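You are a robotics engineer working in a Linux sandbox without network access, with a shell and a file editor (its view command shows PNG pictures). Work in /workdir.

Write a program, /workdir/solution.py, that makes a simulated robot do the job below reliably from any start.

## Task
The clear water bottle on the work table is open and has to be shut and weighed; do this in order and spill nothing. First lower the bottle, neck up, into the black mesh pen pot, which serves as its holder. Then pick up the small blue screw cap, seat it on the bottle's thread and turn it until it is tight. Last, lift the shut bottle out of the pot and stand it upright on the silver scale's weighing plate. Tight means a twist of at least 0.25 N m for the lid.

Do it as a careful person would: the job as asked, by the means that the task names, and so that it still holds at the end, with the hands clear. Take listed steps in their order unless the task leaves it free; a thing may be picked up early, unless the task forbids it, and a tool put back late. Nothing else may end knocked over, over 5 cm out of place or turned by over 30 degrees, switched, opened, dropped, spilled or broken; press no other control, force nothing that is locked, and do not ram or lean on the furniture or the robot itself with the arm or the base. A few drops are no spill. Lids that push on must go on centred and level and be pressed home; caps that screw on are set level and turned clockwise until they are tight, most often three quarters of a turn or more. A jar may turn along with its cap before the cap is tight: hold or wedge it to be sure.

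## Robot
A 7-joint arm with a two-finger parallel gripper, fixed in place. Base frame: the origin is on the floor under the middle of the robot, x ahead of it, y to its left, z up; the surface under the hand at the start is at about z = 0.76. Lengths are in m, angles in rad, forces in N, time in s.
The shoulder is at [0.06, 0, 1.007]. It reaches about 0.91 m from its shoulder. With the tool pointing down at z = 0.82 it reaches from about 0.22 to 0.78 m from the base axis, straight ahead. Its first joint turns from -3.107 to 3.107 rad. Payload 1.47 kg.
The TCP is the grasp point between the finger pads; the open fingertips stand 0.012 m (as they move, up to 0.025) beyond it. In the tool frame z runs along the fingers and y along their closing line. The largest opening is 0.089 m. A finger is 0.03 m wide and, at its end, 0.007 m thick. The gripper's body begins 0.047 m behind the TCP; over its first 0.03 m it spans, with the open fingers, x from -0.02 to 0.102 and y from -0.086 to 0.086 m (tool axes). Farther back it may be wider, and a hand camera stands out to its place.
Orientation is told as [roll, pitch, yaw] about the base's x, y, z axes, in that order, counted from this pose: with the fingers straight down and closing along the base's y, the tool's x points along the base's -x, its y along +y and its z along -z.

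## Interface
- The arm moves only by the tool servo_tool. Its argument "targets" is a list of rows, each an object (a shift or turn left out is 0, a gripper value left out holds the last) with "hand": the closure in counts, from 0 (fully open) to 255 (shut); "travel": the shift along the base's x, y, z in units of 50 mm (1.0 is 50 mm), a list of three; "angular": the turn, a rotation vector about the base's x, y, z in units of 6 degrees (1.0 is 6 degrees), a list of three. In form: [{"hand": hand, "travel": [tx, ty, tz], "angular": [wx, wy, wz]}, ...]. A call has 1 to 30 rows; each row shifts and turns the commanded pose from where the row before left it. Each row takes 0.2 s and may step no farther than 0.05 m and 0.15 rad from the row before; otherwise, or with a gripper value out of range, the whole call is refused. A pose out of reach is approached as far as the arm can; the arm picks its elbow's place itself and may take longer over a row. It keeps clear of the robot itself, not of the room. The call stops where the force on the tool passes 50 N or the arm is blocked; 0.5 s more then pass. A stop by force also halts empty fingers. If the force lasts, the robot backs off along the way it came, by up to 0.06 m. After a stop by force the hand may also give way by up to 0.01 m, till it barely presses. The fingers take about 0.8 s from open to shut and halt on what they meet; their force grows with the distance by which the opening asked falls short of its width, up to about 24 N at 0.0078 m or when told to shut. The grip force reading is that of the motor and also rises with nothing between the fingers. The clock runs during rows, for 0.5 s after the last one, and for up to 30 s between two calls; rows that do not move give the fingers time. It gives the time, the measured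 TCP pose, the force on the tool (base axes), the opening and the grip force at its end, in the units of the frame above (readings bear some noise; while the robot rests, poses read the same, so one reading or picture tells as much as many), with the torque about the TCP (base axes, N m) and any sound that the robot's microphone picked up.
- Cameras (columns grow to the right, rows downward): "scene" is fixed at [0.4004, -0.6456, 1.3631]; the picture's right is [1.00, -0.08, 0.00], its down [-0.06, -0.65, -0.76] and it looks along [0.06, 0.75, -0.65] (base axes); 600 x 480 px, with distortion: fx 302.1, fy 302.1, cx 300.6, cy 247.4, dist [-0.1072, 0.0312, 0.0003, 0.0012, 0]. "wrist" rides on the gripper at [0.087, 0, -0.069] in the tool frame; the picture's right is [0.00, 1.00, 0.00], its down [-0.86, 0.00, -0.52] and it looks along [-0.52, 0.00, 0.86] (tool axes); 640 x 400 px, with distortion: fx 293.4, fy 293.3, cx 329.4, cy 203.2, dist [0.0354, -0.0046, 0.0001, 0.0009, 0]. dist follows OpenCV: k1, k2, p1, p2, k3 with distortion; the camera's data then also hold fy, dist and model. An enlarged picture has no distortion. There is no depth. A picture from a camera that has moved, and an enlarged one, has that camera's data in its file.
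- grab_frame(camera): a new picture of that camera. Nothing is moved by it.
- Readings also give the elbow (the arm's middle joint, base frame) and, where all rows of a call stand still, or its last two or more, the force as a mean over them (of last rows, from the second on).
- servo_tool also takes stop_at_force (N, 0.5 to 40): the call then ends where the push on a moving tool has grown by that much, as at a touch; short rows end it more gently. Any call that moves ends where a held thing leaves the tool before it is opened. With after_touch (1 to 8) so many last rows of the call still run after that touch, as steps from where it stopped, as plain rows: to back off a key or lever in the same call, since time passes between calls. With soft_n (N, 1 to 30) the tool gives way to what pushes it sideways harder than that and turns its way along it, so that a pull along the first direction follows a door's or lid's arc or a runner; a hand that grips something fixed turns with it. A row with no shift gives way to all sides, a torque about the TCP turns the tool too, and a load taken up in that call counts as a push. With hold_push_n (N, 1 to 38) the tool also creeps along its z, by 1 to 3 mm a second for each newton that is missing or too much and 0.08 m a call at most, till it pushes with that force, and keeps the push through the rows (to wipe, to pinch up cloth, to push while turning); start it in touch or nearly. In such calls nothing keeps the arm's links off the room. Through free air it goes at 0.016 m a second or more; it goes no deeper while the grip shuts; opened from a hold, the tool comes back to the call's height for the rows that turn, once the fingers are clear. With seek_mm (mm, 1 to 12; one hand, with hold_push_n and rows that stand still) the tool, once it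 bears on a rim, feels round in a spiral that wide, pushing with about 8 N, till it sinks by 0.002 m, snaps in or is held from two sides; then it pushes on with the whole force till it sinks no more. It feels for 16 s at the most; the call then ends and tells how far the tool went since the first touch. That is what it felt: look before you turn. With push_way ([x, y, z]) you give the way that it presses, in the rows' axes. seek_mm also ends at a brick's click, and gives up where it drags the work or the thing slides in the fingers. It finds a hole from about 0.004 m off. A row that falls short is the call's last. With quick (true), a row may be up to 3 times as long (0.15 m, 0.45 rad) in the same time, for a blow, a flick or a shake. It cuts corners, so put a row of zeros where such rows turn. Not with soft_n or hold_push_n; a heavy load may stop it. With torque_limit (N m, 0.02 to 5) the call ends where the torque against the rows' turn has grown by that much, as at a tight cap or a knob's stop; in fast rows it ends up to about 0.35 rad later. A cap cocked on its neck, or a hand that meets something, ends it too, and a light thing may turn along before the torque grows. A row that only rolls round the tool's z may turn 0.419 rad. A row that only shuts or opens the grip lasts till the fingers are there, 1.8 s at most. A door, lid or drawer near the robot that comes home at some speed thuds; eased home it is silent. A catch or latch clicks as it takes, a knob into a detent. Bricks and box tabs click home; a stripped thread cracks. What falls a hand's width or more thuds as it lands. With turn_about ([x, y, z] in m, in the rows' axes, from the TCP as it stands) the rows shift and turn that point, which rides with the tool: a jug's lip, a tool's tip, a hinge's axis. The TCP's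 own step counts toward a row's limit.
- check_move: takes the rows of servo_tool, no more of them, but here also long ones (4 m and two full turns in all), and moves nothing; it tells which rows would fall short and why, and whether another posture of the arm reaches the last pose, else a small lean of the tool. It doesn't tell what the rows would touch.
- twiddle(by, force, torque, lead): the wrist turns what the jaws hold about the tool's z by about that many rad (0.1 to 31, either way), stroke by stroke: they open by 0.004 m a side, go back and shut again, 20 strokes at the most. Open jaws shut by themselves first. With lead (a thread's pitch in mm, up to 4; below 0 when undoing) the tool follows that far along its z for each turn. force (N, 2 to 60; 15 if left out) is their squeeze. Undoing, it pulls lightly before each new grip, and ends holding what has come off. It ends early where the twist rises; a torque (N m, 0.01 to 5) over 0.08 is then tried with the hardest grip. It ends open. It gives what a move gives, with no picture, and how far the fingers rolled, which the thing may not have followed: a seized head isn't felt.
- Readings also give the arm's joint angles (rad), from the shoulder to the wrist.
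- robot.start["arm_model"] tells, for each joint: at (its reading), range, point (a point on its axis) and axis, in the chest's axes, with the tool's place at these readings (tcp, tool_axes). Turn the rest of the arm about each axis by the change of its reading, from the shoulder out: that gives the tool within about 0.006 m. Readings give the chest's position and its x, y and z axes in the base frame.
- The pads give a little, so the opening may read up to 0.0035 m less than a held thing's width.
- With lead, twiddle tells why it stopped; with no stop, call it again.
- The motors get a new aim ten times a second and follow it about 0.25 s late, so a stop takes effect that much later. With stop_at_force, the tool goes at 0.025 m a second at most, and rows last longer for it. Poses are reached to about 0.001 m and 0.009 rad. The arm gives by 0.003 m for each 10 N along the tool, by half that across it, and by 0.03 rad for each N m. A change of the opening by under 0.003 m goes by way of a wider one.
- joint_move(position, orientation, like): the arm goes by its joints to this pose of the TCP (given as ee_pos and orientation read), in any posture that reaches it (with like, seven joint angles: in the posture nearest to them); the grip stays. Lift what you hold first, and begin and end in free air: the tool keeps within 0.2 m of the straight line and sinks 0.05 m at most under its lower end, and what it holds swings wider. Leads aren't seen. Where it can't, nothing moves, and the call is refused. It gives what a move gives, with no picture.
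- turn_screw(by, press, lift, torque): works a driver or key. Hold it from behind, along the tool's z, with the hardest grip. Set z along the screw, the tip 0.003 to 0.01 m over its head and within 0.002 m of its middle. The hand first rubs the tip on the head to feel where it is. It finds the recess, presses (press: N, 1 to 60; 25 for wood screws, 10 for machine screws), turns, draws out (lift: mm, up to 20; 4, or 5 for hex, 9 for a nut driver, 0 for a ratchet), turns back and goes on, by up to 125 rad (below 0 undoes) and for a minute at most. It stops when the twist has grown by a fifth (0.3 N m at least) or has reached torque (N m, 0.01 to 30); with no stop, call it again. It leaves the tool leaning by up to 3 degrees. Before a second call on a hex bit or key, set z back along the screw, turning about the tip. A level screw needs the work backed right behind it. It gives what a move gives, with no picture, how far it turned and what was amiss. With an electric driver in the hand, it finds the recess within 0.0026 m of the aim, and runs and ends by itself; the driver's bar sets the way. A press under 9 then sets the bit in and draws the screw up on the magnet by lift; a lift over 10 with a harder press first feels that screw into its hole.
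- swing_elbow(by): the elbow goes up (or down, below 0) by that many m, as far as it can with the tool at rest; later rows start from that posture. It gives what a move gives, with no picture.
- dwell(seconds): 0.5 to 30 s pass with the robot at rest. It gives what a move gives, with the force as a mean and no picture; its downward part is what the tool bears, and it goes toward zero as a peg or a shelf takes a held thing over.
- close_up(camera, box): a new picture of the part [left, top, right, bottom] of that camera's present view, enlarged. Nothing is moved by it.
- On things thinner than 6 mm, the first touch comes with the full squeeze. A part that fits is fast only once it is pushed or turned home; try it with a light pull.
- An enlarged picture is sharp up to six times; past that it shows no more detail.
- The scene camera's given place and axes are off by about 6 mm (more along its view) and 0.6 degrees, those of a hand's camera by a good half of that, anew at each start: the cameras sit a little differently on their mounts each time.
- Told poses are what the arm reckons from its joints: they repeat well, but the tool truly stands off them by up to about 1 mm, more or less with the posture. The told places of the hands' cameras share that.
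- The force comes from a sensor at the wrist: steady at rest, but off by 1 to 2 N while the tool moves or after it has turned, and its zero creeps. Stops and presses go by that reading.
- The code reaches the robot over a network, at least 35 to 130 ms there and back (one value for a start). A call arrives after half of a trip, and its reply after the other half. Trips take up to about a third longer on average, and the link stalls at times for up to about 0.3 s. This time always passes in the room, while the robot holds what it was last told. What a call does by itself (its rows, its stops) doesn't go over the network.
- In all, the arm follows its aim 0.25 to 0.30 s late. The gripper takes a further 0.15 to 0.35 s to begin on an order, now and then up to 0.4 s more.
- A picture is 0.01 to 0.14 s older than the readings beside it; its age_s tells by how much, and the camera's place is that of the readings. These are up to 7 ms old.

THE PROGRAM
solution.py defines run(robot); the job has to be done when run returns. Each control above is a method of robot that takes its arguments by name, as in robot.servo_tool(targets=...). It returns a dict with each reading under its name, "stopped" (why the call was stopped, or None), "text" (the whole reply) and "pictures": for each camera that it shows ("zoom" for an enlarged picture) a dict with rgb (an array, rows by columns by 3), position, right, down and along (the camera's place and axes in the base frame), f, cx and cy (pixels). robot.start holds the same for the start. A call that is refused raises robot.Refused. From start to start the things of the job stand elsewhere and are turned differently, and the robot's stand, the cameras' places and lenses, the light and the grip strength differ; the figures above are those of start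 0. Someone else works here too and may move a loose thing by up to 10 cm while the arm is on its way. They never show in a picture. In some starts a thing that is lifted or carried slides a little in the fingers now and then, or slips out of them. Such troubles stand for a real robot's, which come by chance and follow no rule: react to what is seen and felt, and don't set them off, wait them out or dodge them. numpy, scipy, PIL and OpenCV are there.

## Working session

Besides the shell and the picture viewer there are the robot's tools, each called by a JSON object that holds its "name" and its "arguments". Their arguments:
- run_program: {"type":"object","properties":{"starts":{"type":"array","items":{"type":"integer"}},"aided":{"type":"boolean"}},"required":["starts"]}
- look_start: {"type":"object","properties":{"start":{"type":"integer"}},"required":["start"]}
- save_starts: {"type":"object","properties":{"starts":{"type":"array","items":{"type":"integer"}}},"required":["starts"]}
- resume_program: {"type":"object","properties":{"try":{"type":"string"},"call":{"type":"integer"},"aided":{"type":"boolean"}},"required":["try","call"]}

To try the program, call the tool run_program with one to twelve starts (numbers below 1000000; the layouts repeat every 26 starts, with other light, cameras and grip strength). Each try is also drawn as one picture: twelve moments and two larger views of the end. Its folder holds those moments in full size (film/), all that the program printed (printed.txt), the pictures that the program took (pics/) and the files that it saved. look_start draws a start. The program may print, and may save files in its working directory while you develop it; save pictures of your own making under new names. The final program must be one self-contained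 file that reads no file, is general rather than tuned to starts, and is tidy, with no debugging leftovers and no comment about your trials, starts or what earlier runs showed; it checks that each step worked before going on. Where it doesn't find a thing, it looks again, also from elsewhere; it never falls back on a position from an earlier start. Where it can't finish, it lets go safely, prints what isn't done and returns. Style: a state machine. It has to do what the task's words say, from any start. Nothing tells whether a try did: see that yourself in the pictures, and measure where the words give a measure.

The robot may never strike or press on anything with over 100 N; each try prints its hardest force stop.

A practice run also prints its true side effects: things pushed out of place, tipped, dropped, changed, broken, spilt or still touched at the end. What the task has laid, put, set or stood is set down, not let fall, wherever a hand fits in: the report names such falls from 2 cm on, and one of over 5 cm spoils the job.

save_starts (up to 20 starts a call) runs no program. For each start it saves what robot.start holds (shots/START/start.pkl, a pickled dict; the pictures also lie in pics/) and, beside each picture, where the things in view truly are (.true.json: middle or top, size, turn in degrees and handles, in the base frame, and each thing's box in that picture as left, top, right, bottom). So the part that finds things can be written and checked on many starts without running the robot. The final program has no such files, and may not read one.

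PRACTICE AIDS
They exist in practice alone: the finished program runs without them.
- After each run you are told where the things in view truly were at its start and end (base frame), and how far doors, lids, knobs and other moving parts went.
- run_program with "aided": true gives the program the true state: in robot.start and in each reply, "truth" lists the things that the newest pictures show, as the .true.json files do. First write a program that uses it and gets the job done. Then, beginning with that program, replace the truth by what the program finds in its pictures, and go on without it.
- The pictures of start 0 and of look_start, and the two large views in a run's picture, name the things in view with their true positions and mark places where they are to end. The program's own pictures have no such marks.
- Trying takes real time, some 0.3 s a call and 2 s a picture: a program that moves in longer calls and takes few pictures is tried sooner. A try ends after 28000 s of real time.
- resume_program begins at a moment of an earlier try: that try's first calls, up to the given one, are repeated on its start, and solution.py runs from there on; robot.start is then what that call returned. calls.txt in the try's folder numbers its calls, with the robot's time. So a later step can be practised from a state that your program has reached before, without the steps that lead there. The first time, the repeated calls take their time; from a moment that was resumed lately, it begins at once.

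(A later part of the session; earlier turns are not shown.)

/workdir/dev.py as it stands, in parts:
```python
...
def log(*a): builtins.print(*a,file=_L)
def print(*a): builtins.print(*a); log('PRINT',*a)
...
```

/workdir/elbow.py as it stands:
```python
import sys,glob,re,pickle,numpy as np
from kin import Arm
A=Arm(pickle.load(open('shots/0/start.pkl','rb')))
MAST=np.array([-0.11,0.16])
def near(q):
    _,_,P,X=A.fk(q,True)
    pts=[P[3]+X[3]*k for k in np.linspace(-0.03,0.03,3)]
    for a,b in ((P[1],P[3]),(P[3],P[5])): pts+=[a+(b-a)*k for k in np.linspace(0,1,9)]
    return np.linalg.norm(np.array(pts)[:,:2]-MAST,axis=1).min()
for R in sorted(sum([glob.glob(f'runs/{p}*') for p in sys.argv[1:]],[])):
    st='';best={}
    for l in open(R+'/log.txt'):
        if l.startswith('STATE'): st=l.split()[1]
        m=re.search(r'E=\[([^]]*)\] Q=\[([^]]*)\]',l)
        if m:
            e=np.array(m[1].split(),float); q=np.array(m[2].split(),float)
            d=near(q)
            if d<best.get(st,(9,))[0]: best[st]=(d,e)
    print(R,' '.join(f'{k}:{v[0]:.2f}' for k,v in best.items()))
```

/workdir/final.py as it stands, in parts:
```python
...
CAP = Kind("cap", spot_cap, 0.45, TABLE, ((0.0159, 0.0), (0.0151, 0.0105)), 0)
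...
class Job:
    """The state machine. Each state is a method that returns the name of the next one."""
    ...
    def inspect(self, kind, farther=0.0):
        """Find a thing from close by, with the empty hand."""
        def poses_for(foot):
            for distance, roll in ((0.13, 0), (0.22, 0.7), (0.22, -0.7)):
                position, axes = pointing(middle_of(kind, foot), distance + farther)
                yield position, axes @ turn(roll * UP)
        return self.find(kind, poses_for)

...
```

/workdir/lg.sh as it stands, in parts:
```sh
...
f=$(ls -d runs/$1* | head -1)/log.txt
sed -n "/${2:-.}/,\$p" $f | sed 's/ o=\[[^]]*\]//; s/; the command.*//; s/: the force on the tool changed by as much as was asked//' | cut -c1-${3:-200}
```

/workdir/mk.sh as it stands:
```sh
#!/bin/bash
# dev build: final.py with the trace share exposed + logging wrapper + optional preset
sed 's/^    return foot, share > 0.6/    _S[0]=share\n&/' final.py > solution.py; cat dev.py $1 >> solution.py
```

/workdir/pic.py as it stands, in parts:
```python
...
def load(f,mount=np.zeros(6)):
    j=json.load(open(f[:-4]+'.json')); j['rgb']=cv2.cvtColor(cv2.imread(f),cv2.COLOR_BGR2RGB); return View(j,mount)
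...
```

```bash
cd /workdir && cat > preset_force.py <<'E'

_take=Job.take_cap
def _forced(self):
    n=self.visits['take_cap']
    if n<=2:
        log('STATE take_cap'); self.inspect(CAP); return ('move_cap','tip_cap')[n-1]
    return _take(self)
Job.take_cap=_forced
E
./mk.sh preset_force.py
```

```text
(no output)
```

{"name": "run_program", "arguments": {"starts": [3003,3005,3022,3001], "aided": true}}

```text
start 3003: the program ran to its end; ended at 309 s after 222 calls; force stops 0; side effects: none; picture: runs/058_start3003/film.png
truly, at the start (base frame, m): water bottle middle [0.178, 0.815, 0.866], turned -21.0 degrees; pen pot middle [0.265, 0.599, 0.809], turned -20.0 degrees; kitchen scale pan top [0.545, 0.568, 0.778], turned 0.0 degrees; lid middle [0.265, 0.48, 0.766], turned 0.0 degrees
truly, at the end (base frame, m): water bottle middle [0.544, 0.57, 0.884], turned -69.0 degrees; pen pot middle [0.265, 0.6, 0.809], turned -22.0 degrees; kitchen scale pan top [0.545, 0.568, 0.778], turned 0.0 degrees; lid middle [0.544, 0.57, 0.988], turned 143.0 degrees; kitchen scale middle [0.545, 0.55, 0.769], turned 0.0 degrees; kitchen scale tare button middle [0.6, 0.464, 0.779], slid to -0.0 (shut 0.0, open 0.002); top blank left front flap middle [0.688, 0.606, 0.783], turned to -0.0 degrees (shut 90.0, open 0.0); second blank left front flap middle [0.688, 0.606, 0.782], turned to -0.0 degrees (shut 90.0, open 0.0); third blank left front flap middle [0.687, 0.607, 0.781], turned to -0.0 degrees (shut 90.0, open 0.0); fourth blank left front flap middle [0.687, 0.606, 0.781], turned to -0.0 degrees (shut 90.0, open 0.0); fifth blank left front flap middle [0.686, 0.607, 0.78], turned to -0.0 degrees (shut 90.0, open 0.0); sixth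 blank left front flap middle [0.686, 0.606, 0.779], turned to -0.0 degrees (shut 90.0, open 0.0); eleventh blank left front flap middle [0.68, 0.607, 0.775], turned to -0.0 degrees (shut 90.0, open 0.0); seventh blank left front flap middle [0.685, 0.608, 0.778], turned to -0.0 degrees (shut 90.0, open 0.0); eighth blank left front flap middle [0.685, 0.608, 0.777], turned to -0.0 degrees (shut 90.0, open 0.0); twelfth blank left front flap middle [0.68, 0.607, 0.774], turned to -0.0 degrees (shut 90.0, open 0.0)
truly, parts that move: kraft box right lid flap turns from 90 (shut) to 0 (open) degrees: 77 at the start, 77 to 77 on the way, 77 at the end; kraft box lid lip turns from 90 (shut) to 0 (open) degrees: 79 at the start, 79 to 79 on the way, 79 at the end; kraft box lid turns from 90 (shut) to 0 (open) degrees: 90.6 at the start, 90.6 to 90.6 on the way, 90.6 at the end; kraft box front wall turns from 90 (shut) to 0 (open) degrees: 90.5 at the start, 90.5 to 90.5 on the way, 90.5 at the end; kraft box right lip tab turns from 90 (shut) to 0 (open) degrees: 90 at the start, 90 to 90 on the way, 90 at the end; kraft box right side wall turns from 90 (shut) to 0 (open) degrees: 90 at the start, 90 to 90 on the way, 90 at the end; kraft box left lip tab turns from 90 (shut) to 0 (open) degrees: 90 at the start, 90 to 90 on the way, 90 at the end; kraft box left lid flap turns from 90 (shut) to 0 (open) degrees: 77 at the start, 77 to 77 on the way, 77 at the end
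Done: the bottle is shut tight and stands on the scale.

start 3005: the program ran to its end; ended at 297 s after 210 calls; force stops 0; side effects: none; picture: runs/058_start3005/film.png
truly, at the start (base frame, m): water bottle middle [0.103, 0.734, 0.866], turned -75.0 degrees; pen pot middle [0.208, 0.523, 0.809], turned -13.0 degrees; kitchen scale pan top [0.495, 0.518, 0.778], turned 0.0 degrees
truly, at the end (base frame, m): water bottle middle [0.494, 0.518, 0.884], turned -124.0 degrees; pen pot middle [0.207, 0.524, 0.809], turned -15.0 degrees; lid middle [0.494, 0.518, 0.988], turned 97.0 degrees; kitchen scale middle [0.495, 0.5, 0.769], turned 0.0 degrees; kitchen scale tare button middle [0.55, 0.414, 0.779], slid to -0.0 (shut 0.0, open 0.002); top blank left front flap middle [0.638, 0.556, 0.783], turned to -0.0 degrees (shut 90.0, open 0.0); second blank left front flap middle [0.638, 0.556, 0.782], turned to -0.0 degrees (shut 90.0, open 0.0); third blank left front flap middle [0.637, 0.557, 0.781], turned to -0.0 degrees (shut 90.0, open 0.0); fourth blank left front flap middle [0.637, 0.556, 0.781], turned to -0.0 degrees (shut 90.0, open 0.0); fifth blank left front flap middle [0.636, 0.557, 0.78], turned to -0.0 degrees (shut 90.0, open 0.0); sixth blank left front flap middle [0.636, 0.556, 0.779], turned to -0.0 degrees (shut 90.0, open 0.0); seventh blank left front flap middle [0.635, 0.558, 0.778], turned to -0.0 degrees (shut 90.0, open 0.0); eleventh blank left front flap middle [0.63, 0.557, 0.775], turned to -0.0 degrees (shut 90.0, open 0.0); eighth blank left front flap middle [0.635, 0.558, 0.777], turned to -0.0 degrees (shut 90.0, open 0.0); twelfth blank left front flap middle [0.63, 0.557, 0.774], turned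 to -0.0 degrees (shut 90.0, open 0.0); ninth blank left front flap middle [0.634, 0.557, 0.777], turned to -0.0 degrees (shut 90.0, open 0.0)
truly, parts that move: kraft box right lip tab turns from 90 (shut) to 0 (open) degrees: 90 at the start, 90 to 90 on the way, 90 at the end; kraft box right lid flap turns from 90 (shut) to 0 (open) degrees: 77 at the start, 77 to 77 on the way, 77 at the end; kraft box lid lip turns from 90 (shut) to 0 (open) degrees: 79 at the start, 79 to 79 on the way, 79 at the end; kraft box lid turns from 90 (shut) to 0 (open) degrees: 90.6 at the start, 90.6 to 90.6 on the way, 90.6 at the end; kraft box right side wall turns from 90 (shut) to 0 (open) degrees: 90 at the start, 90 to 90 on the way, 90 at the end; kraft box front wall turns from 90 (shut) to 0 (open) degrees: 90.5 at the start, 90.5 to 90.5 on the way, 90.5 at the end; kraft box left lip tab turns from 90 (shut) to 0 (open) degrees: 90 at the start, 90 to 90 on the way, 90 at the end; kraft box left lid flap turns from 90 (shut) to 0 (open) degrees: 77 at the start, 77 to 77 on the way, 77 at the end
Done: the bottle is shut tight and stands on the scale.

start 3022: the program ran to its end; ended at 536 s after 371 calls; force stops 0; side effects: none; picture: runs/058_start3022/film.png
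truly, at the start (base frame, m): water bottle middle [0.171, 0.519, 0.866], turned -112.0 degrees; pen pot middle [-0.001, 0.528, 0.809], turned -147.0 degrees; kitchen scale pan top [0.38, 0.413, 0.778], turned 0.0 degrees; kitchen scale middle [0.38, 0.395, 0.769], turned 0.0 degrees; kitchen scale tare button middle [0.435, 0.309, 0.779], slid to -0.0 (shut 0.0, open 0.002); lid middle [0.1, 0.325, 0.766], turned 0.0 degrees
truly, at the end (base frame, m): water bottle middle [0.378, 0.413, 0.884], turned -160.0 degrees; pen pot middle [-0.001, 0.531, 0.809], turned -152.0 degrees; kitchen scale pan top [0.38, 0.413, 0.778], turned 0.0 degrees; lid middle [0.378, 0.413, 0.988], turned 125.0 degrees; kitchen scale middle [0.38, 0.395, 0.769], turned 0.0 degrees; kitchen scale tare button middle [0.435, 0.309, 0.779], slid to -0.0 (shut 0.0, open 0.002); top blank left front flap middle [0.638, 0.556, 0.783], turned to -0.0 degrees (shut 90.0, open 0.0); third blank left front flap middle [0.637, 0.557, 0.781], turned to -0.0 degrees (shut 90.0, open 0.0); eleventh blank left front flap middle [0.63, 0.557, 0.775], turned to -0.0 degrees (shut 90.0, open 0.0); fifth blank left front flap middle [0.636, 0.557, 0.78], turned to -0.0 degrees (shut 90.0, open 0.0); twenty-ninth blank left front flap middle [0.617, 0.548, 0.761], turned to 0.0 degrees (shut 90.0, open 0.0); twelfth blank left front flap middle [0.63, 0.557, 0.774], turned to -0.0 degrees (shut 90.0, open 0.0); nineteenth blank left front flap middle [0.623, 0.557, 0.769], turned to -0.0 degrees (shut 90.0, open 0.0); seventh blank left front flap middle [0.635, 0.558, 0.778], turned to -0.0 degrees (shut 90.0, open 0.0); twenty-sixth blank left front flap middle [0.616, 0.556, 0.763], turned to 0.0 degrees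 (shut 90.0, open 0.0); thirteenth blank left front flap middle [0.63, 0.557, 0.774], turned to -0.0 degrees (shut 90.0, open 0.0)
truly, parts that move: kitchen scale tare button slides from 0 (shut) to 2 (open) mm: -0 at the start, -0 to -0 on the way, -0 at the end; kraft box right lip tab turns from 90 (shut) to 0 (open) degrees: 90 at the start, 90 to 90 on the way, 90 at the end; kraft box right lid flap turns from 90 (shut) to 0 (open) degrees: 77 at the start, 77 to 77 on the way, 77 at the end; kraft box right side wall turns from 90 (shut) to 0 (open) degrees: 90 at the start, 90 to 90 on the way, 90 at the end; kraft box right front flap turns from 90 (shut) to 0 (open) degrees: 90 at the start, 90 to 90 on the way, 90 at the end; kraft box lid lip turns from 90 (shut) to 0 (open) degrees: 79 at the start, 79 to 79 on the way, 79 at the end; kraft box lid turns from 90 (shut) to 0 (open) degrees: 90.6 at the start, 90.6 to 90.6 on the way, 90.6 at the end; kraft box front wall turns from 90 (shut) to 0 (open) degrees: 90.5 at the start, 90.5 to 90.5 on the way, 90.5 at the end
Done: the bottle is shut tight and stands on the scale.

start 3001: the program ran to its end; ended at 219 s after 191 calls; force stops 0; side effects: none; picture: runs/058_start3001/film.png
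truly, at the start (base frame, m): water bottle middle [0.034, 0.519, 0.866], turned 160.0 degrees; pen pot middle [0.156, 0.546, 0.809], turned 40.0 degrees; kitchen scale pan top [0.38, 0.474, 0.778], turned 0.0 degrees; lid middle [0.1, 0.386, 0.766], turned 0.0 degrees; kraft box right lip tab middle [-0.093, 0.719, 0.821], turned to 90.0 degrees (shut 90.0, open 0.0)
truly, at the end (base frame, m): water bottle middle [0.155, 0.549, 0.87], turned 147.0 degrees; pen pot middle [0.156, 0.546, 0.809], turned 40.0 degrees; kitchen scale pan top [0.38, 0.474, 0.778], turned 0.0 degrees; lid middle [0.034, 0.375, 0.766], turned 34.0 degrees; kitchen scale middle [0.38, 0.456, 0.769], turned 0.0 degrees; kitchen scale tare button middle [0.435, 0.37, 0.779], slid to -0.0 (shut 0.0, open 0.002); kraft box right lip tab middle [-0.093, 0.719, 0.821], turned to 90.0 degrees (shut 90.0, open 0.0); kraft box lid lip middle [-0.18, 0.703, 0.824], turned to 79.0 degrees (shut 90.0, open 0.0); kraft box front wall middle [-0.18, 0.709, 0.801], turned to 90.5 degrees (shut 90.0, open 0.0); kraft box right lid flap middle [-0.088, 0.765, 0.827], turned to 77.0 degrees (shut 90.0, open 0.0)
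truly, parts that move: kraft box right lip tab turns from 90 (shut) to 0 (open) degrees: 90 at the start, 90 to 90 on the way, 90 at the end; kraft box right lid flap turns from 90 (shut) to 0 (open) degrees: 77 at the start, 77 to 77 on the way, 77 at the end; kraft box lid lip turns from 90 (shut) to 0 (open) degrees: 79 at the start, 79 to 79 on the way, 79 at the end; kraft box right side wall turns from 90 (shut) to 0 (open) degrees: 90 at the start, 90 to 90 on the way, 90 at the end; kraft box front wall turns from 90 (shut) to 0 (open) degrees: 90.5 at the start, 90.5 to 90.5 on the way, 90.5 at the end; kraft box lid turns from 90 (shut) to 0 (open) degrees: 90.6 at the start, 90.6 to 90.6 on the way, 90.6 at the end; kraft box right front flap turns from 90 (shut) to 0 (open) degrees: 90 at the start, 90 to 90 on the way, 90 at the end; kitchen scale tare button slides from 0 (shut) to 2 (open) mm: -0 at the start, -0 to -0 on the way, -0 at the end
tip_cap: a pose is out of reach
recover: a pose is out of reach
recover: a pose is out of reach
recover: a pose is out of reach
recover: a pose is out of reach
recover: a pose is out of reach
recover: a pose is out of reach
recover: a pose is out of reach
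recover: a pose is out of reach
recover: a pose is out of reach
recover: a pose is out of reach
recover: a pose is out of reach
recover: a pose is out of reach
recover: a pose is out of reach
recover: a pose is out of reach
recover: a pose is out of reach
recover: a pose is out of reach
recover: a pose is out of reach
recover: a pose is out of reach
recover: a pose is out of reach
recover: a pose is out of reach
recover: a pose is out of reach
recover: a pose is out of reach
recover: a pose is out of reach
recover: a pose is out of reach
recover: a pose is out of reach
recover: a pose is out of reach
recover: a pose is out of reach
recover: a pose is out of reach
recover: a pose is out of reach
recover: a pose is out of reach
recover: a pose is out of reach
recover: a pose is out of reach
recover: a pose is out of reach
recover: a pose is out of reach
recover: a pose is out of reach
recover: a pose is out of reach
recover: a pose is out of reach
recover: a pose is out of reach
recover: a pose is out of reach
recover: a pose is out of reach
recover: a pose is out of reach
could not get clear: a pose is out of reach
Not done: the cap is not on its thread; the cap is not run down; the cap is not tight; the bottle is not on the scale.
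```

```bash
cd /workdir && cp final_v8.py solution.py; python elbow.py 057 058; python summ.py 057 058; for r in runs/057* runs/058*; do grep -E 'STATE' $r/log.txt | grep -v 'survey\|recover' | cut -c7- | tr '\n' ' '; echo; done
```

```text
runs/057_start3004 survey:0.16 take_cap:0.16 move_cap:0.13 tip_cap:0.08 recover:0.16 seat_cap:0.19 review_neck:0.22 start_thread:0.21 run_down:0.21 tighten:0.21 take_shut_bottle:0.21 onto_scale:0.20 check:0.23
runs/058_start3001 survey:0.16 calibrate:0.16 take_bottle:0.16 into_pot:0.16 take_cap:0.14 move_cap:0.13 tip_cap:0.07 recover:0.07
runs/058_start3003 survey:0.16 calibrate:0.19 take_bottle:0.20 into_pot:0.18 take_cap:0.17 move_cap:0.18 tip_cap:0.11 recover:0.16 seat_cap:0.22 start_thread:0.20 run_down:0.21 tighten:0.21 take_shut_bottle:0.19 onto_scale:0.23 check:0.23
runs/058_start3005 survey:0.16 calibrate:0.17 take_bottle:0.18 into_pot:0.18 take_cap:0.15 move_cap:0.13 tip_cap:0.12 recover:0.13 seat_cap:0.18 start_thread:0.17 run_down:0.18 tighten:0.18 take_shut_bottle:0.18 onto_scale:0.23 check:0.23
runs/058_start3022 survey:0.16 calibrate:0.17 take_bottle:0.18 into_pot:0.15 take_cap:0.18 move_cap:0.17 tip_cap:0.14 recover:0.16 seat_cap:0.15 start_thread:0.15 run_down:0.15 tighten:0.15 take_shut_bottle:0.15 onto_scale:0.20 check:0.22
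057   3004 L14 t=371 F=26 turn 246+14 pot 1mm -2° pan [  3   2 106] t0 seats -2 {'take_cap': 5, 'tip_cap': 2, 'seat_cap': 2} | seat_cap: the held thing left the tool 
058   3001 L11 t=219 F=4 turn 0+0 pot 0mm 0° pan [-225   75   92] t0 seats -3 {'take_cap': 3, 'tip_cap': 2} | tip_cap: a pose is out of reach / recover: a pose is out of reach / recover: a pose is out of reach / recover: a pose is out of reach / recover: a pose is out of reach / recover: a pose is out of reach / recover: a pose is out of reach / recover: a pose is out of reach / recover: a pose is out of reach / recover: a pose is out of reach / recover: a pose is out of reach / recover: a pose is out of reach / recover: a pose is out of reach / recover: a pose is out of reach / recover: a pose is out of reach / recover: a pose is out of reach / recover: a pose is out of reach / recover: a pose is out of reach / recover: a pose is out of reach / recover: a pose is out of reach / recover: a pose is out of reach / recover: a pose is out of reach / recover: a pose is out of reach / recover: a pose is out of reach / recover: a pose is out of reach / recover: a pose is out of reach / recover: a pose is out of reach / recover: a pose is out of reach / recover: a pose is out of reach / recover: a pose is out of reach / recover: a pose is out of reach / recover: a pose is out of reach / recover: a pose is out of reach / recover: a pose is out of reach / recover: a pose is out of reach / recover: a pose is out of reach / recover: a pose is out of reach / recover: a pose is out of reach / recover: a pose is out of reach / recover: a pose is out of reach / recover: a pose is out of reach / recover: a pose is out of reach / could not get clear: a pose is out of reach / Not done: the cap is not on its thread; the cap is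 not run down; the c FAILED
058   3003 L13 t=308 F=27 turn 247+11 pot 1mm -2° pan [ -1   2 106] t0 seats -2 {'take_cap': 4, 'tip_cap': 2} |  
058   3005 L15 t=297 F=27 turn 246+14 pot 1mm -2° pan [ -1   0 106] t0 seats -2 {'take_cap': 4, 'tip_cap': 2} |  
058   3022 L 6 t=536 F=27 turn 249+10 pot 3mm -5° pan [ -2   0 106] t0 seats -8 {'move_cap': 6, 'take_cap': 10, 'tip_cap': 3} |  
take_cap move_cap take_cap tip_cap take_cap tip_cap take_cap seat_cap review_neck take_cap seat_cap start_thread run_down tighten take_shut_bottle onto_scale check 
calibrate take_bottle into_pot take_cap move_cap take_cap tip_cap take_cap tip_cap 
calibrate take_bottle into_pot take_cap move_cap take_cap tip_cap take_cap tip_cap take_cap seat_cap start_thread run_down tighten take_shut_bottle onto_scale check 
calibrate take_bottle into_pot take_cap move_cap take_cap tip_cap take_cap tip_cap take_cap seat_cap start_thread run_down tighten take_shut_bottle onto_scale check 
calibrate take_bottle into_pot take_cap move_cap take_cap tip_cap take_cap tip_cap take_cap move_cap take_cap move_cap take_cap move_cap take_cap move_cap take_cap move_cap take_cap tip_cap take_cap seat_cap start_thread run_down tighten take_shut_bottle onto_scale check 
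```

```bash
cd /workdir && cmp solution.py final_v8.py && echo "solution.py is v8"; f(){ sed 's/ F=\[[^]]*\] T=\[[^]]*\]//; s/ g=[0-9.]*//; s/; the command.*//; s/approached as far as the arm can: //; s/{.stop_at_force.: [0-9.]*}//' | cut -c1-230; }; sed -n '/STATE tip_cap/,$p' runs/058_start3001/log.txt | grep -v 'spot\|trace' | head -58 | f
```

```text
solution.py is v8
STATE tip_cap
  70 servo n2  t=99 p=[0.0253 0.3821 1.0301] o=[-0.004  0.    -1.48 ] w=0.054 E=[ 0.034 -0.044  1.3  ] Q=[ 1.33 -0.34  0.28  2.18  0.1   1.28 -0.09]
  71 servo n7  t=101 p=[0.0255 0.3824 0.8345] o=[-0.004 -0.004 -1.48 ] w=0.054 E=[0.051 0.035 1.302] Q=[ 1.34 -0.06  0.32  2.53  0.04  0.67 -0.03]
  74 servo n2  t=102 p=[0.0255 0.3783 0.8146] o=[-0.004 -0.002 -1.48 ] w=0.054 E=[0.054 0.047 1.301] Q=[ 1.33 -0.02  0.33  2.56  0.02  0.6  -0.01]
  75 servo n5  t=104 p=[0.025  0.3898 0.8141] o=[ 0.002 -0.437 -1.48 ] w=0.054 E=[0.074 0.14  1.269] Q=[ 1.35  0.32  0.32  2.09 -0.1   1.18  0.08]
  76 servo n3  t=106 p=[0.0247 0.3899 0.7899] o=[ 0.002 -0.437 -1.48 ] w=0.054 E=[0.077 0.153 1.262] Q=[ 1.36  0.37  0.32  2.1  -0.12  1.12  0.1 ]
  77 servo n1  t=107 p=[0.0249 0.3898 0.79  ] o=[ 0.002 -0.435 -1.48 ] w=0.0311 E=[0.077 0.153 1.262] Q=[ 1.36  0.37  0.32  2.11 -0.12  1.12  0.1 ]
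      TRUE lid [0.026, 0.38, 0.767] y-4.0 t0
  78 servo n3  t=108 p=[0.0252 0.3892 0.8137] o=[ 0.002 -0.436 -1.48 ] w=0.0311 E=[0.074 0.14  1.269] Q=[ 1.35  0.32  0.33  2.1  -0.1   1.18  0.08]
      TRUE lid [0.026, 0.38, 0.79] y-4.0 t0
  79 servo n14  t=112 p=[0.0279 0.3606 0.8025] o=[-0.007  0.958 -1.485] w=0.0311 E=[-0.021  0.198  1.214] Q=[ 2.05  0.64 -0.38  3.03 -0.07 -1.45  0.24]
      TRUE lid [0.026, 0.382, 0.789] y4.0 t80
  80 servo n4  t=113 p=[0.0279 0.3599 0.7901] o=[-0.007  0.957 -1.487] w=0.0311 E=[-0.026  0.213  1.197] Q=[ 2.03  0.71 -0.35  3.   -0.05 -1.49  0.25] stopped in row 3: the force on the tool changed by as much as was asked
      TRUE lid [0.026, 0.381, 0.777] y4.0 t80
  81 servo n1  t=115 p=[0.0279 0.3599 0.7901] o=[-0.007  0.957 -1.487] w=0.0437 E=[-0.026  0.213  1.197] Q=[ 2.04  0.71 -0.35  3.   -0.05 -1.49  0.25]
      TRUE lid [0.035, 0.353, 0.766] y42.0 t180
  82 servo n3  t=116 p=[0.0276 0.3602 0.8398] o=[-0.005  0.957 -1.485] w=0.0543 E=[0.011 0.134 1.268] Q=[ 2.07  0.34 -0.43  3.12 -0.08 -1.25  0.14]
  83 servo n10  t=118 p=[0.0275 0.3606 0.8393] o=[-0.005 -0.002 -1.48 ] w=0.0543 E=[0.034 0.009 1.303] Q=[ 1.12 -0.16  0.55  2.6   0.14  0.69 -0.11]
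STATE recover
  84 servo n1  t=119 p=[0.0277 0.3607 0.8399] o=[-0.005  0.    -1.48 ] w=0.0543 E=[0.034 0.009 1.303] Q=[ 1.12 -0.16  0.55  2.6   0.14  0.69 -0.11]
  85 servo n4  t=121 p=[0.0274 0.3601 0.8804] o=[-0.004  0.001 -1.48 ] w=0.0543 E=[ 0.021 -0.021  1.301] Q=[ 1.13 -0.27  0.52  2.56  0.19  0.83 -0.15]
  86 servo n8  t=123 p=[0.0279 0.36   1.0307] o=[-0.004  0.001 -1.48 ] w=0.0885 E=[ 0.003 -0.066  1.292] Q=[ 1.12 -0.45  0.44  2.24  0.2   1.31 -0.19]
  87 servo n3  t=124 p=[0.0283 0.3606 1.0795] o=[-0.006  0.    -1.48 ] w=0.0885 E=[ 0.004 -0.064  1.292] Q=[ 1.11 -0.44  0.43  2.1   0.18  1.45 -0.18]
STATE survey
  88 joint n0  t=126 p=[0.1983 0.3532 1.2814] o=[ 0.     0.623 -1.941] w=0.0885 E=[ 0.005 -0.124  1.272] Q=[ 1.16 -0.65  0.02  1.95  0.02  1.22 -0.02]
  90 servo n5  t=127 p=[0.0683 0.3799 1.2798] o=[-0.002  0.619 -1.592] w=0.0885 E=[ 0.018 -0.132  1.271] Q=[ 1.31 -0.66  0.12  1.95  0.15  1.23 -0.12]
STATE take_cap
  92 servo n8  t=130 p=[0.0365 0.3582 1.0296] o=[ 0.     0.002 -1.506] w=0.0885 E=[ 0.034 -0.069  1.295] Q=[ 1.37 -0.42  0.22  2.26  0.09  1.29 -0.09]
STATE tip_cap
  95 servo n2  t=132 p=[0.0362 0.3559 1.0299] o=[ 0.     0.003 -1.506] w=0.0543 E=[ 0.033 -0.071  1.295] Q=[ 1.37 -0.43  0.22  2.26  0.1   1.3  -0.09]
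  96 servo n7  t=134 p=[0.0358 0.3555 0.8349] o=[ 0.     0.002 -1.506] w=0.0543 E=[0.045 0.008 1.304] Q=[ 1.33 -0.16  0.31  2.63  0.08  0.66 -0.05]
  99 servo n2  t=135 p=[0.0361 0.3519 0.8147] o=[ 0.     0.002 -1.506] w=0.0543 E=[0.048 0.022 1.304] Q=[ 1.32 -0.11  0.32  2.66  0.06  0.58 -0.04]
  100 servo n5  t=137 p=[0.0352 0.3632 0.8137] o=[ 0.    -0.436 -1.504] w=0.0543 E=[0.073 0.119 1.279] Q=[ 1.32  0.24  0.33  2.21 -0.08  1.14  0.07]
  101 servo n3  t=138 p=[0.0355 0.363  0.7895] o=[ 0.    -0.436 -1.504] w=0.0543 E=[0.077 0.134 1.272] Q=[ 1.32  0.3   0.32  2.22 -0.1   1.08  0.08]
  102 servo n1  t=140 p=[0.0355 0.3631 0.7897] o=[ 0.    -0.436 -1.504] w=0.0308 E=[0.077 0.134 1.272] Q=[ 1.32  0.3   0.32  2.22 -0.1   1.08  0.08]
      TRUE lid [0.036, 0.353, 0.767] y42.0 t180
  103 servo n3  t=141 p=[0.0356 0.3632 0.8136] o=[ 0.    -0.436 -1.504] w=0.0308 E=[0.074 0.119 1.279] Q=[ 1.31  0.24  0.34  2.2  -0.08  1.14  0.07]
      TRUE lid [0.036, 0.354, 0.791] y42.0 t180
  104 servo n14  t=145 p=[0.0376 0.3358 0.8055] o=[-0.003  0.794 -1.506] w=0.0308 E=[0.009 0.127 1.271] Q=[ 2.15  0.32 -0.54  3.15 -0.13 -1.09  0.18] out of reach, row 13 (row 13: the arm would meet the robot's body;
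      TRUE lid [0.036, 0.354, 0.789] y19.0 t110
  105 servo n4  t=146 p=[0.0369 0.3358 0.7938] o=[-0.003  0.792 -1.506] w=0.0308 E=[-0.005  0.152  1.255] Q=[ 2.13  0.43 -0.5   3.13 -0.13 -1.17  0.22] stopped in row 3: the force on the tool changed by as much as was asked
      TRUE lid [0.036, 0.354, 0.777] y19.0 t110
  106 servo n1  t=147 p=[0.0369 0.3358 0.7937] o=[-0.003  0.792 -1.506] w=0.044 E=[-0.005  0.152  1.255] Q=[ 2.13  0.43 -0.5   3.12 -0.13 -1.17  0.22]
      TRUE lid [0.034, 0.375, 0.766] y34.0 t180
  107 servo n3  t=149 p=[0.037  0.3365 0.812 ] o=[-0.003  0.792 -1.504] w=0.054 E=[-0.005  0.111  1.275] Q=[ 2.4   0.3  -0.8   3.16 -0.19 -1.05  0.24] out of reach, row 2 (row 2: joint 4 at its end (1 is at the should
PRINT tip_cap: a pose is out of reach
STATE recover
  108 servo n1  t=150 p=[0.0371 0.3364 0.812 ] o=[-0.003  0.792 -1.506] w=0.054 E=[-0.005  0.111  1.275] Q=[ 2.4   0.3  -0.8   3.16 -0.19 -1.05  0.24]
  109 servo n4  t=151 p=[0.0369 0.3361 0.8232] o=[-0.004  0.796 -1.508] w=0.054 E=[-0.061  0.087  1.265] Q=[ 2.87  0.46 -1.33  3.16 -0.41 -1.04  0.5 ] out of reach, row 2 (row 2: the arm would meet the robot's body; s
PRINT recover: a pose is out of reach
STATE recover
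  110 servo n1  t=152 p=[0.0372 0.3361 0.8231] o=[-0.002  0.796 -1.506] w=0.054 E=[-0.061  0.087  1.264] Q=[ 2.86  0.46 -1.32  3.16 -0.41 -1.04  0.5 ]
  111 servo n4  t=152 p=[0.0372 0.3361 0.824 ] o=[-0.002  0.796 -1.508] w=0.054 E=[-0.063  0.085  1.265] Q=[ 2.88  0.46 -1.35  3.16 -0.42 -1.03  0.51] out of reach, row 1 (row 1: the arm would meet the robot's body; s
PRINT recover: a pose is out of reach
STATE recover
  112 servo n1  t=153 p=[0.0371 0.336  0.824 ] o=[-0.002  0.796 -1.506] w=0.054 E=[-0.063  0.085  1.265] Q=[ 2.88  0.46 -1.35  3.16 -0.42 -1.03  0.51]
  113 servo n4  t=154 p=[0.0371 0.336  0.824 ] o=[-0.002  0.796 -1.506] w=0.054 E=[-0.063  0.085  1.265] Q=[ 2.88  0.46 -1.35  3.16 -0.42 -1.03  0.51] out of reach, row 1 (row 1: the arm would meet the robot's body; s
PRINT recover: a pose is out of reach
```

```bash
cd /workdir && grep -E 'STATE (move|tip)|lying' runs/058_start3022/log.txt | cut -c1-130 | head -40; python - <<'E'
import pickle,numpy as np
m=pickle.load(open('/workdir/shots/0/start.pkl','rb'))['arm_model']; print(np.round(m['range'],2).tolist())
E
```

```text
STATE move_cap
STATE tip_cap
STATE tip_cap
    lying (array([0.1127, 0.3698, 0.76  ]), np.True_, array([0.1597, 0.9872, 0.    ]))
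STATE move_cap
    lying (array([0.1126, 0.3712, 0.76  ]), np.True_, array([0.1391, 0.9903, 0.    ]))
    lying (array([0.1508, 0.3982, 0.76  ]), np.True_, array([0.2606, 0.9654, 0.    ]))
STATE move_cap
    lying (array([0.1509, 0.3995, 0.76  ]), np.True_, array([0.242 , 0.9703, 0.    ]))
    lying (array([0.1492, 0.398 , 0.76  ]), np.True_, array([0.2819, 0.9595, 0.    ]))
STATE move_cap
    lying (array([0.1495, 0.3989, 0.76  ]), np.True_, array([0.2603, 0.9655, 0.    ]))
    lying (array([0.1471, 0.4004, 0.76  ]), np.True_, array([0.3203, 0.9473, 0.    ]))
STATE move_cap
    lying (array([0.1477, 0.4011, 0.76  ]), np.True_, array([0.3015, 0.9535, 0.    ]))
    lying (array([0.1442, 0.4013, 0.76  ]), np.True_, array([0.3376, 0.9413, 0.    ]))
STATE move_cap
    lying (array([0.1444, 0.4026, 0.76  ]), np.True_, array([0.3143, 0.9493, 0.    ]))
    lying (array([0.1565, 0.3965, 0.76  ]), np.True_, array([0.2568, 0.9665, 0.    ]))
STATE tip_cap
    lying (array([0.1566, 0.3977, 0.76  ]), np.True_, array([0.2313, 0.9729, 0.    ]))
[[-3.05, 3.05], [-2.02, 2.06], [-3.05, 3.05], [-0.05, 3.16], [-3.05, 3.05], [-1.66, 3.11], [-3.05, 3.05]]
```

```bash
cd /workdir && ls && cmp solution.py final_v8.py && echo same && wc -l final.py final_v8.py && cat mk.sh
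```

```text
bare.pkl
c1.py
data.py
dev.py
drops.py
e1.py
e10.py
e11.py
e2.py
e3.py
e4.py
e5.py
e6.py
e7.py
e8.py
e9.py
edit1.py
edit2.py
elbow.py
exp_faults.py
exp_side.py
final.py
final_v1.py
final_v2.py
final_v3.py
final_v4.py
final_v5.py
final_v6.py
final_v7.py
final_v8.py
h1.py
h2.py
h3.py
held.pkl
kin.py
layouts.py
lg.sh
lib.py
log.txt
mk.sh
mkpreset.py
mont.py
mounts.pkl
obs.pkl
pic.py
pics
preset.py
preset1006.py
preset102.py
preset102b.py
preset102c.py
preset3004.py
preset4009.py
preset_force.py
preset_probe.py
probe_block.py
runs
sc.pkl
sc.py
sc2.py
sc3.py
sc4.pkl
sc4.py
sc5.py
sc6.py
see.py
shots
show.py
slides.py
solution.py
start0
summ.py
summ2.py
t1.py
t2.py
t3.py
t4.py
t5.py
t6.py
t7.py
t8.py
t9.py
t_bare.py
t_cover.py
t_cramped.py
t_held.py
t_held2.py
t_held3.py
t_mast.py
t_side.py
v
same
  1230 final.py
  1199 final_v8.py
  2429 total
#!/bin/bash
# dev build: final.py with the trace share exposed + logging wrapper + optional preset
sed 's/^    return foot, share > 0.6/    _S[0]=share\n&/' final.py > solution.py; cat dev.py $1 >> solution.py
```

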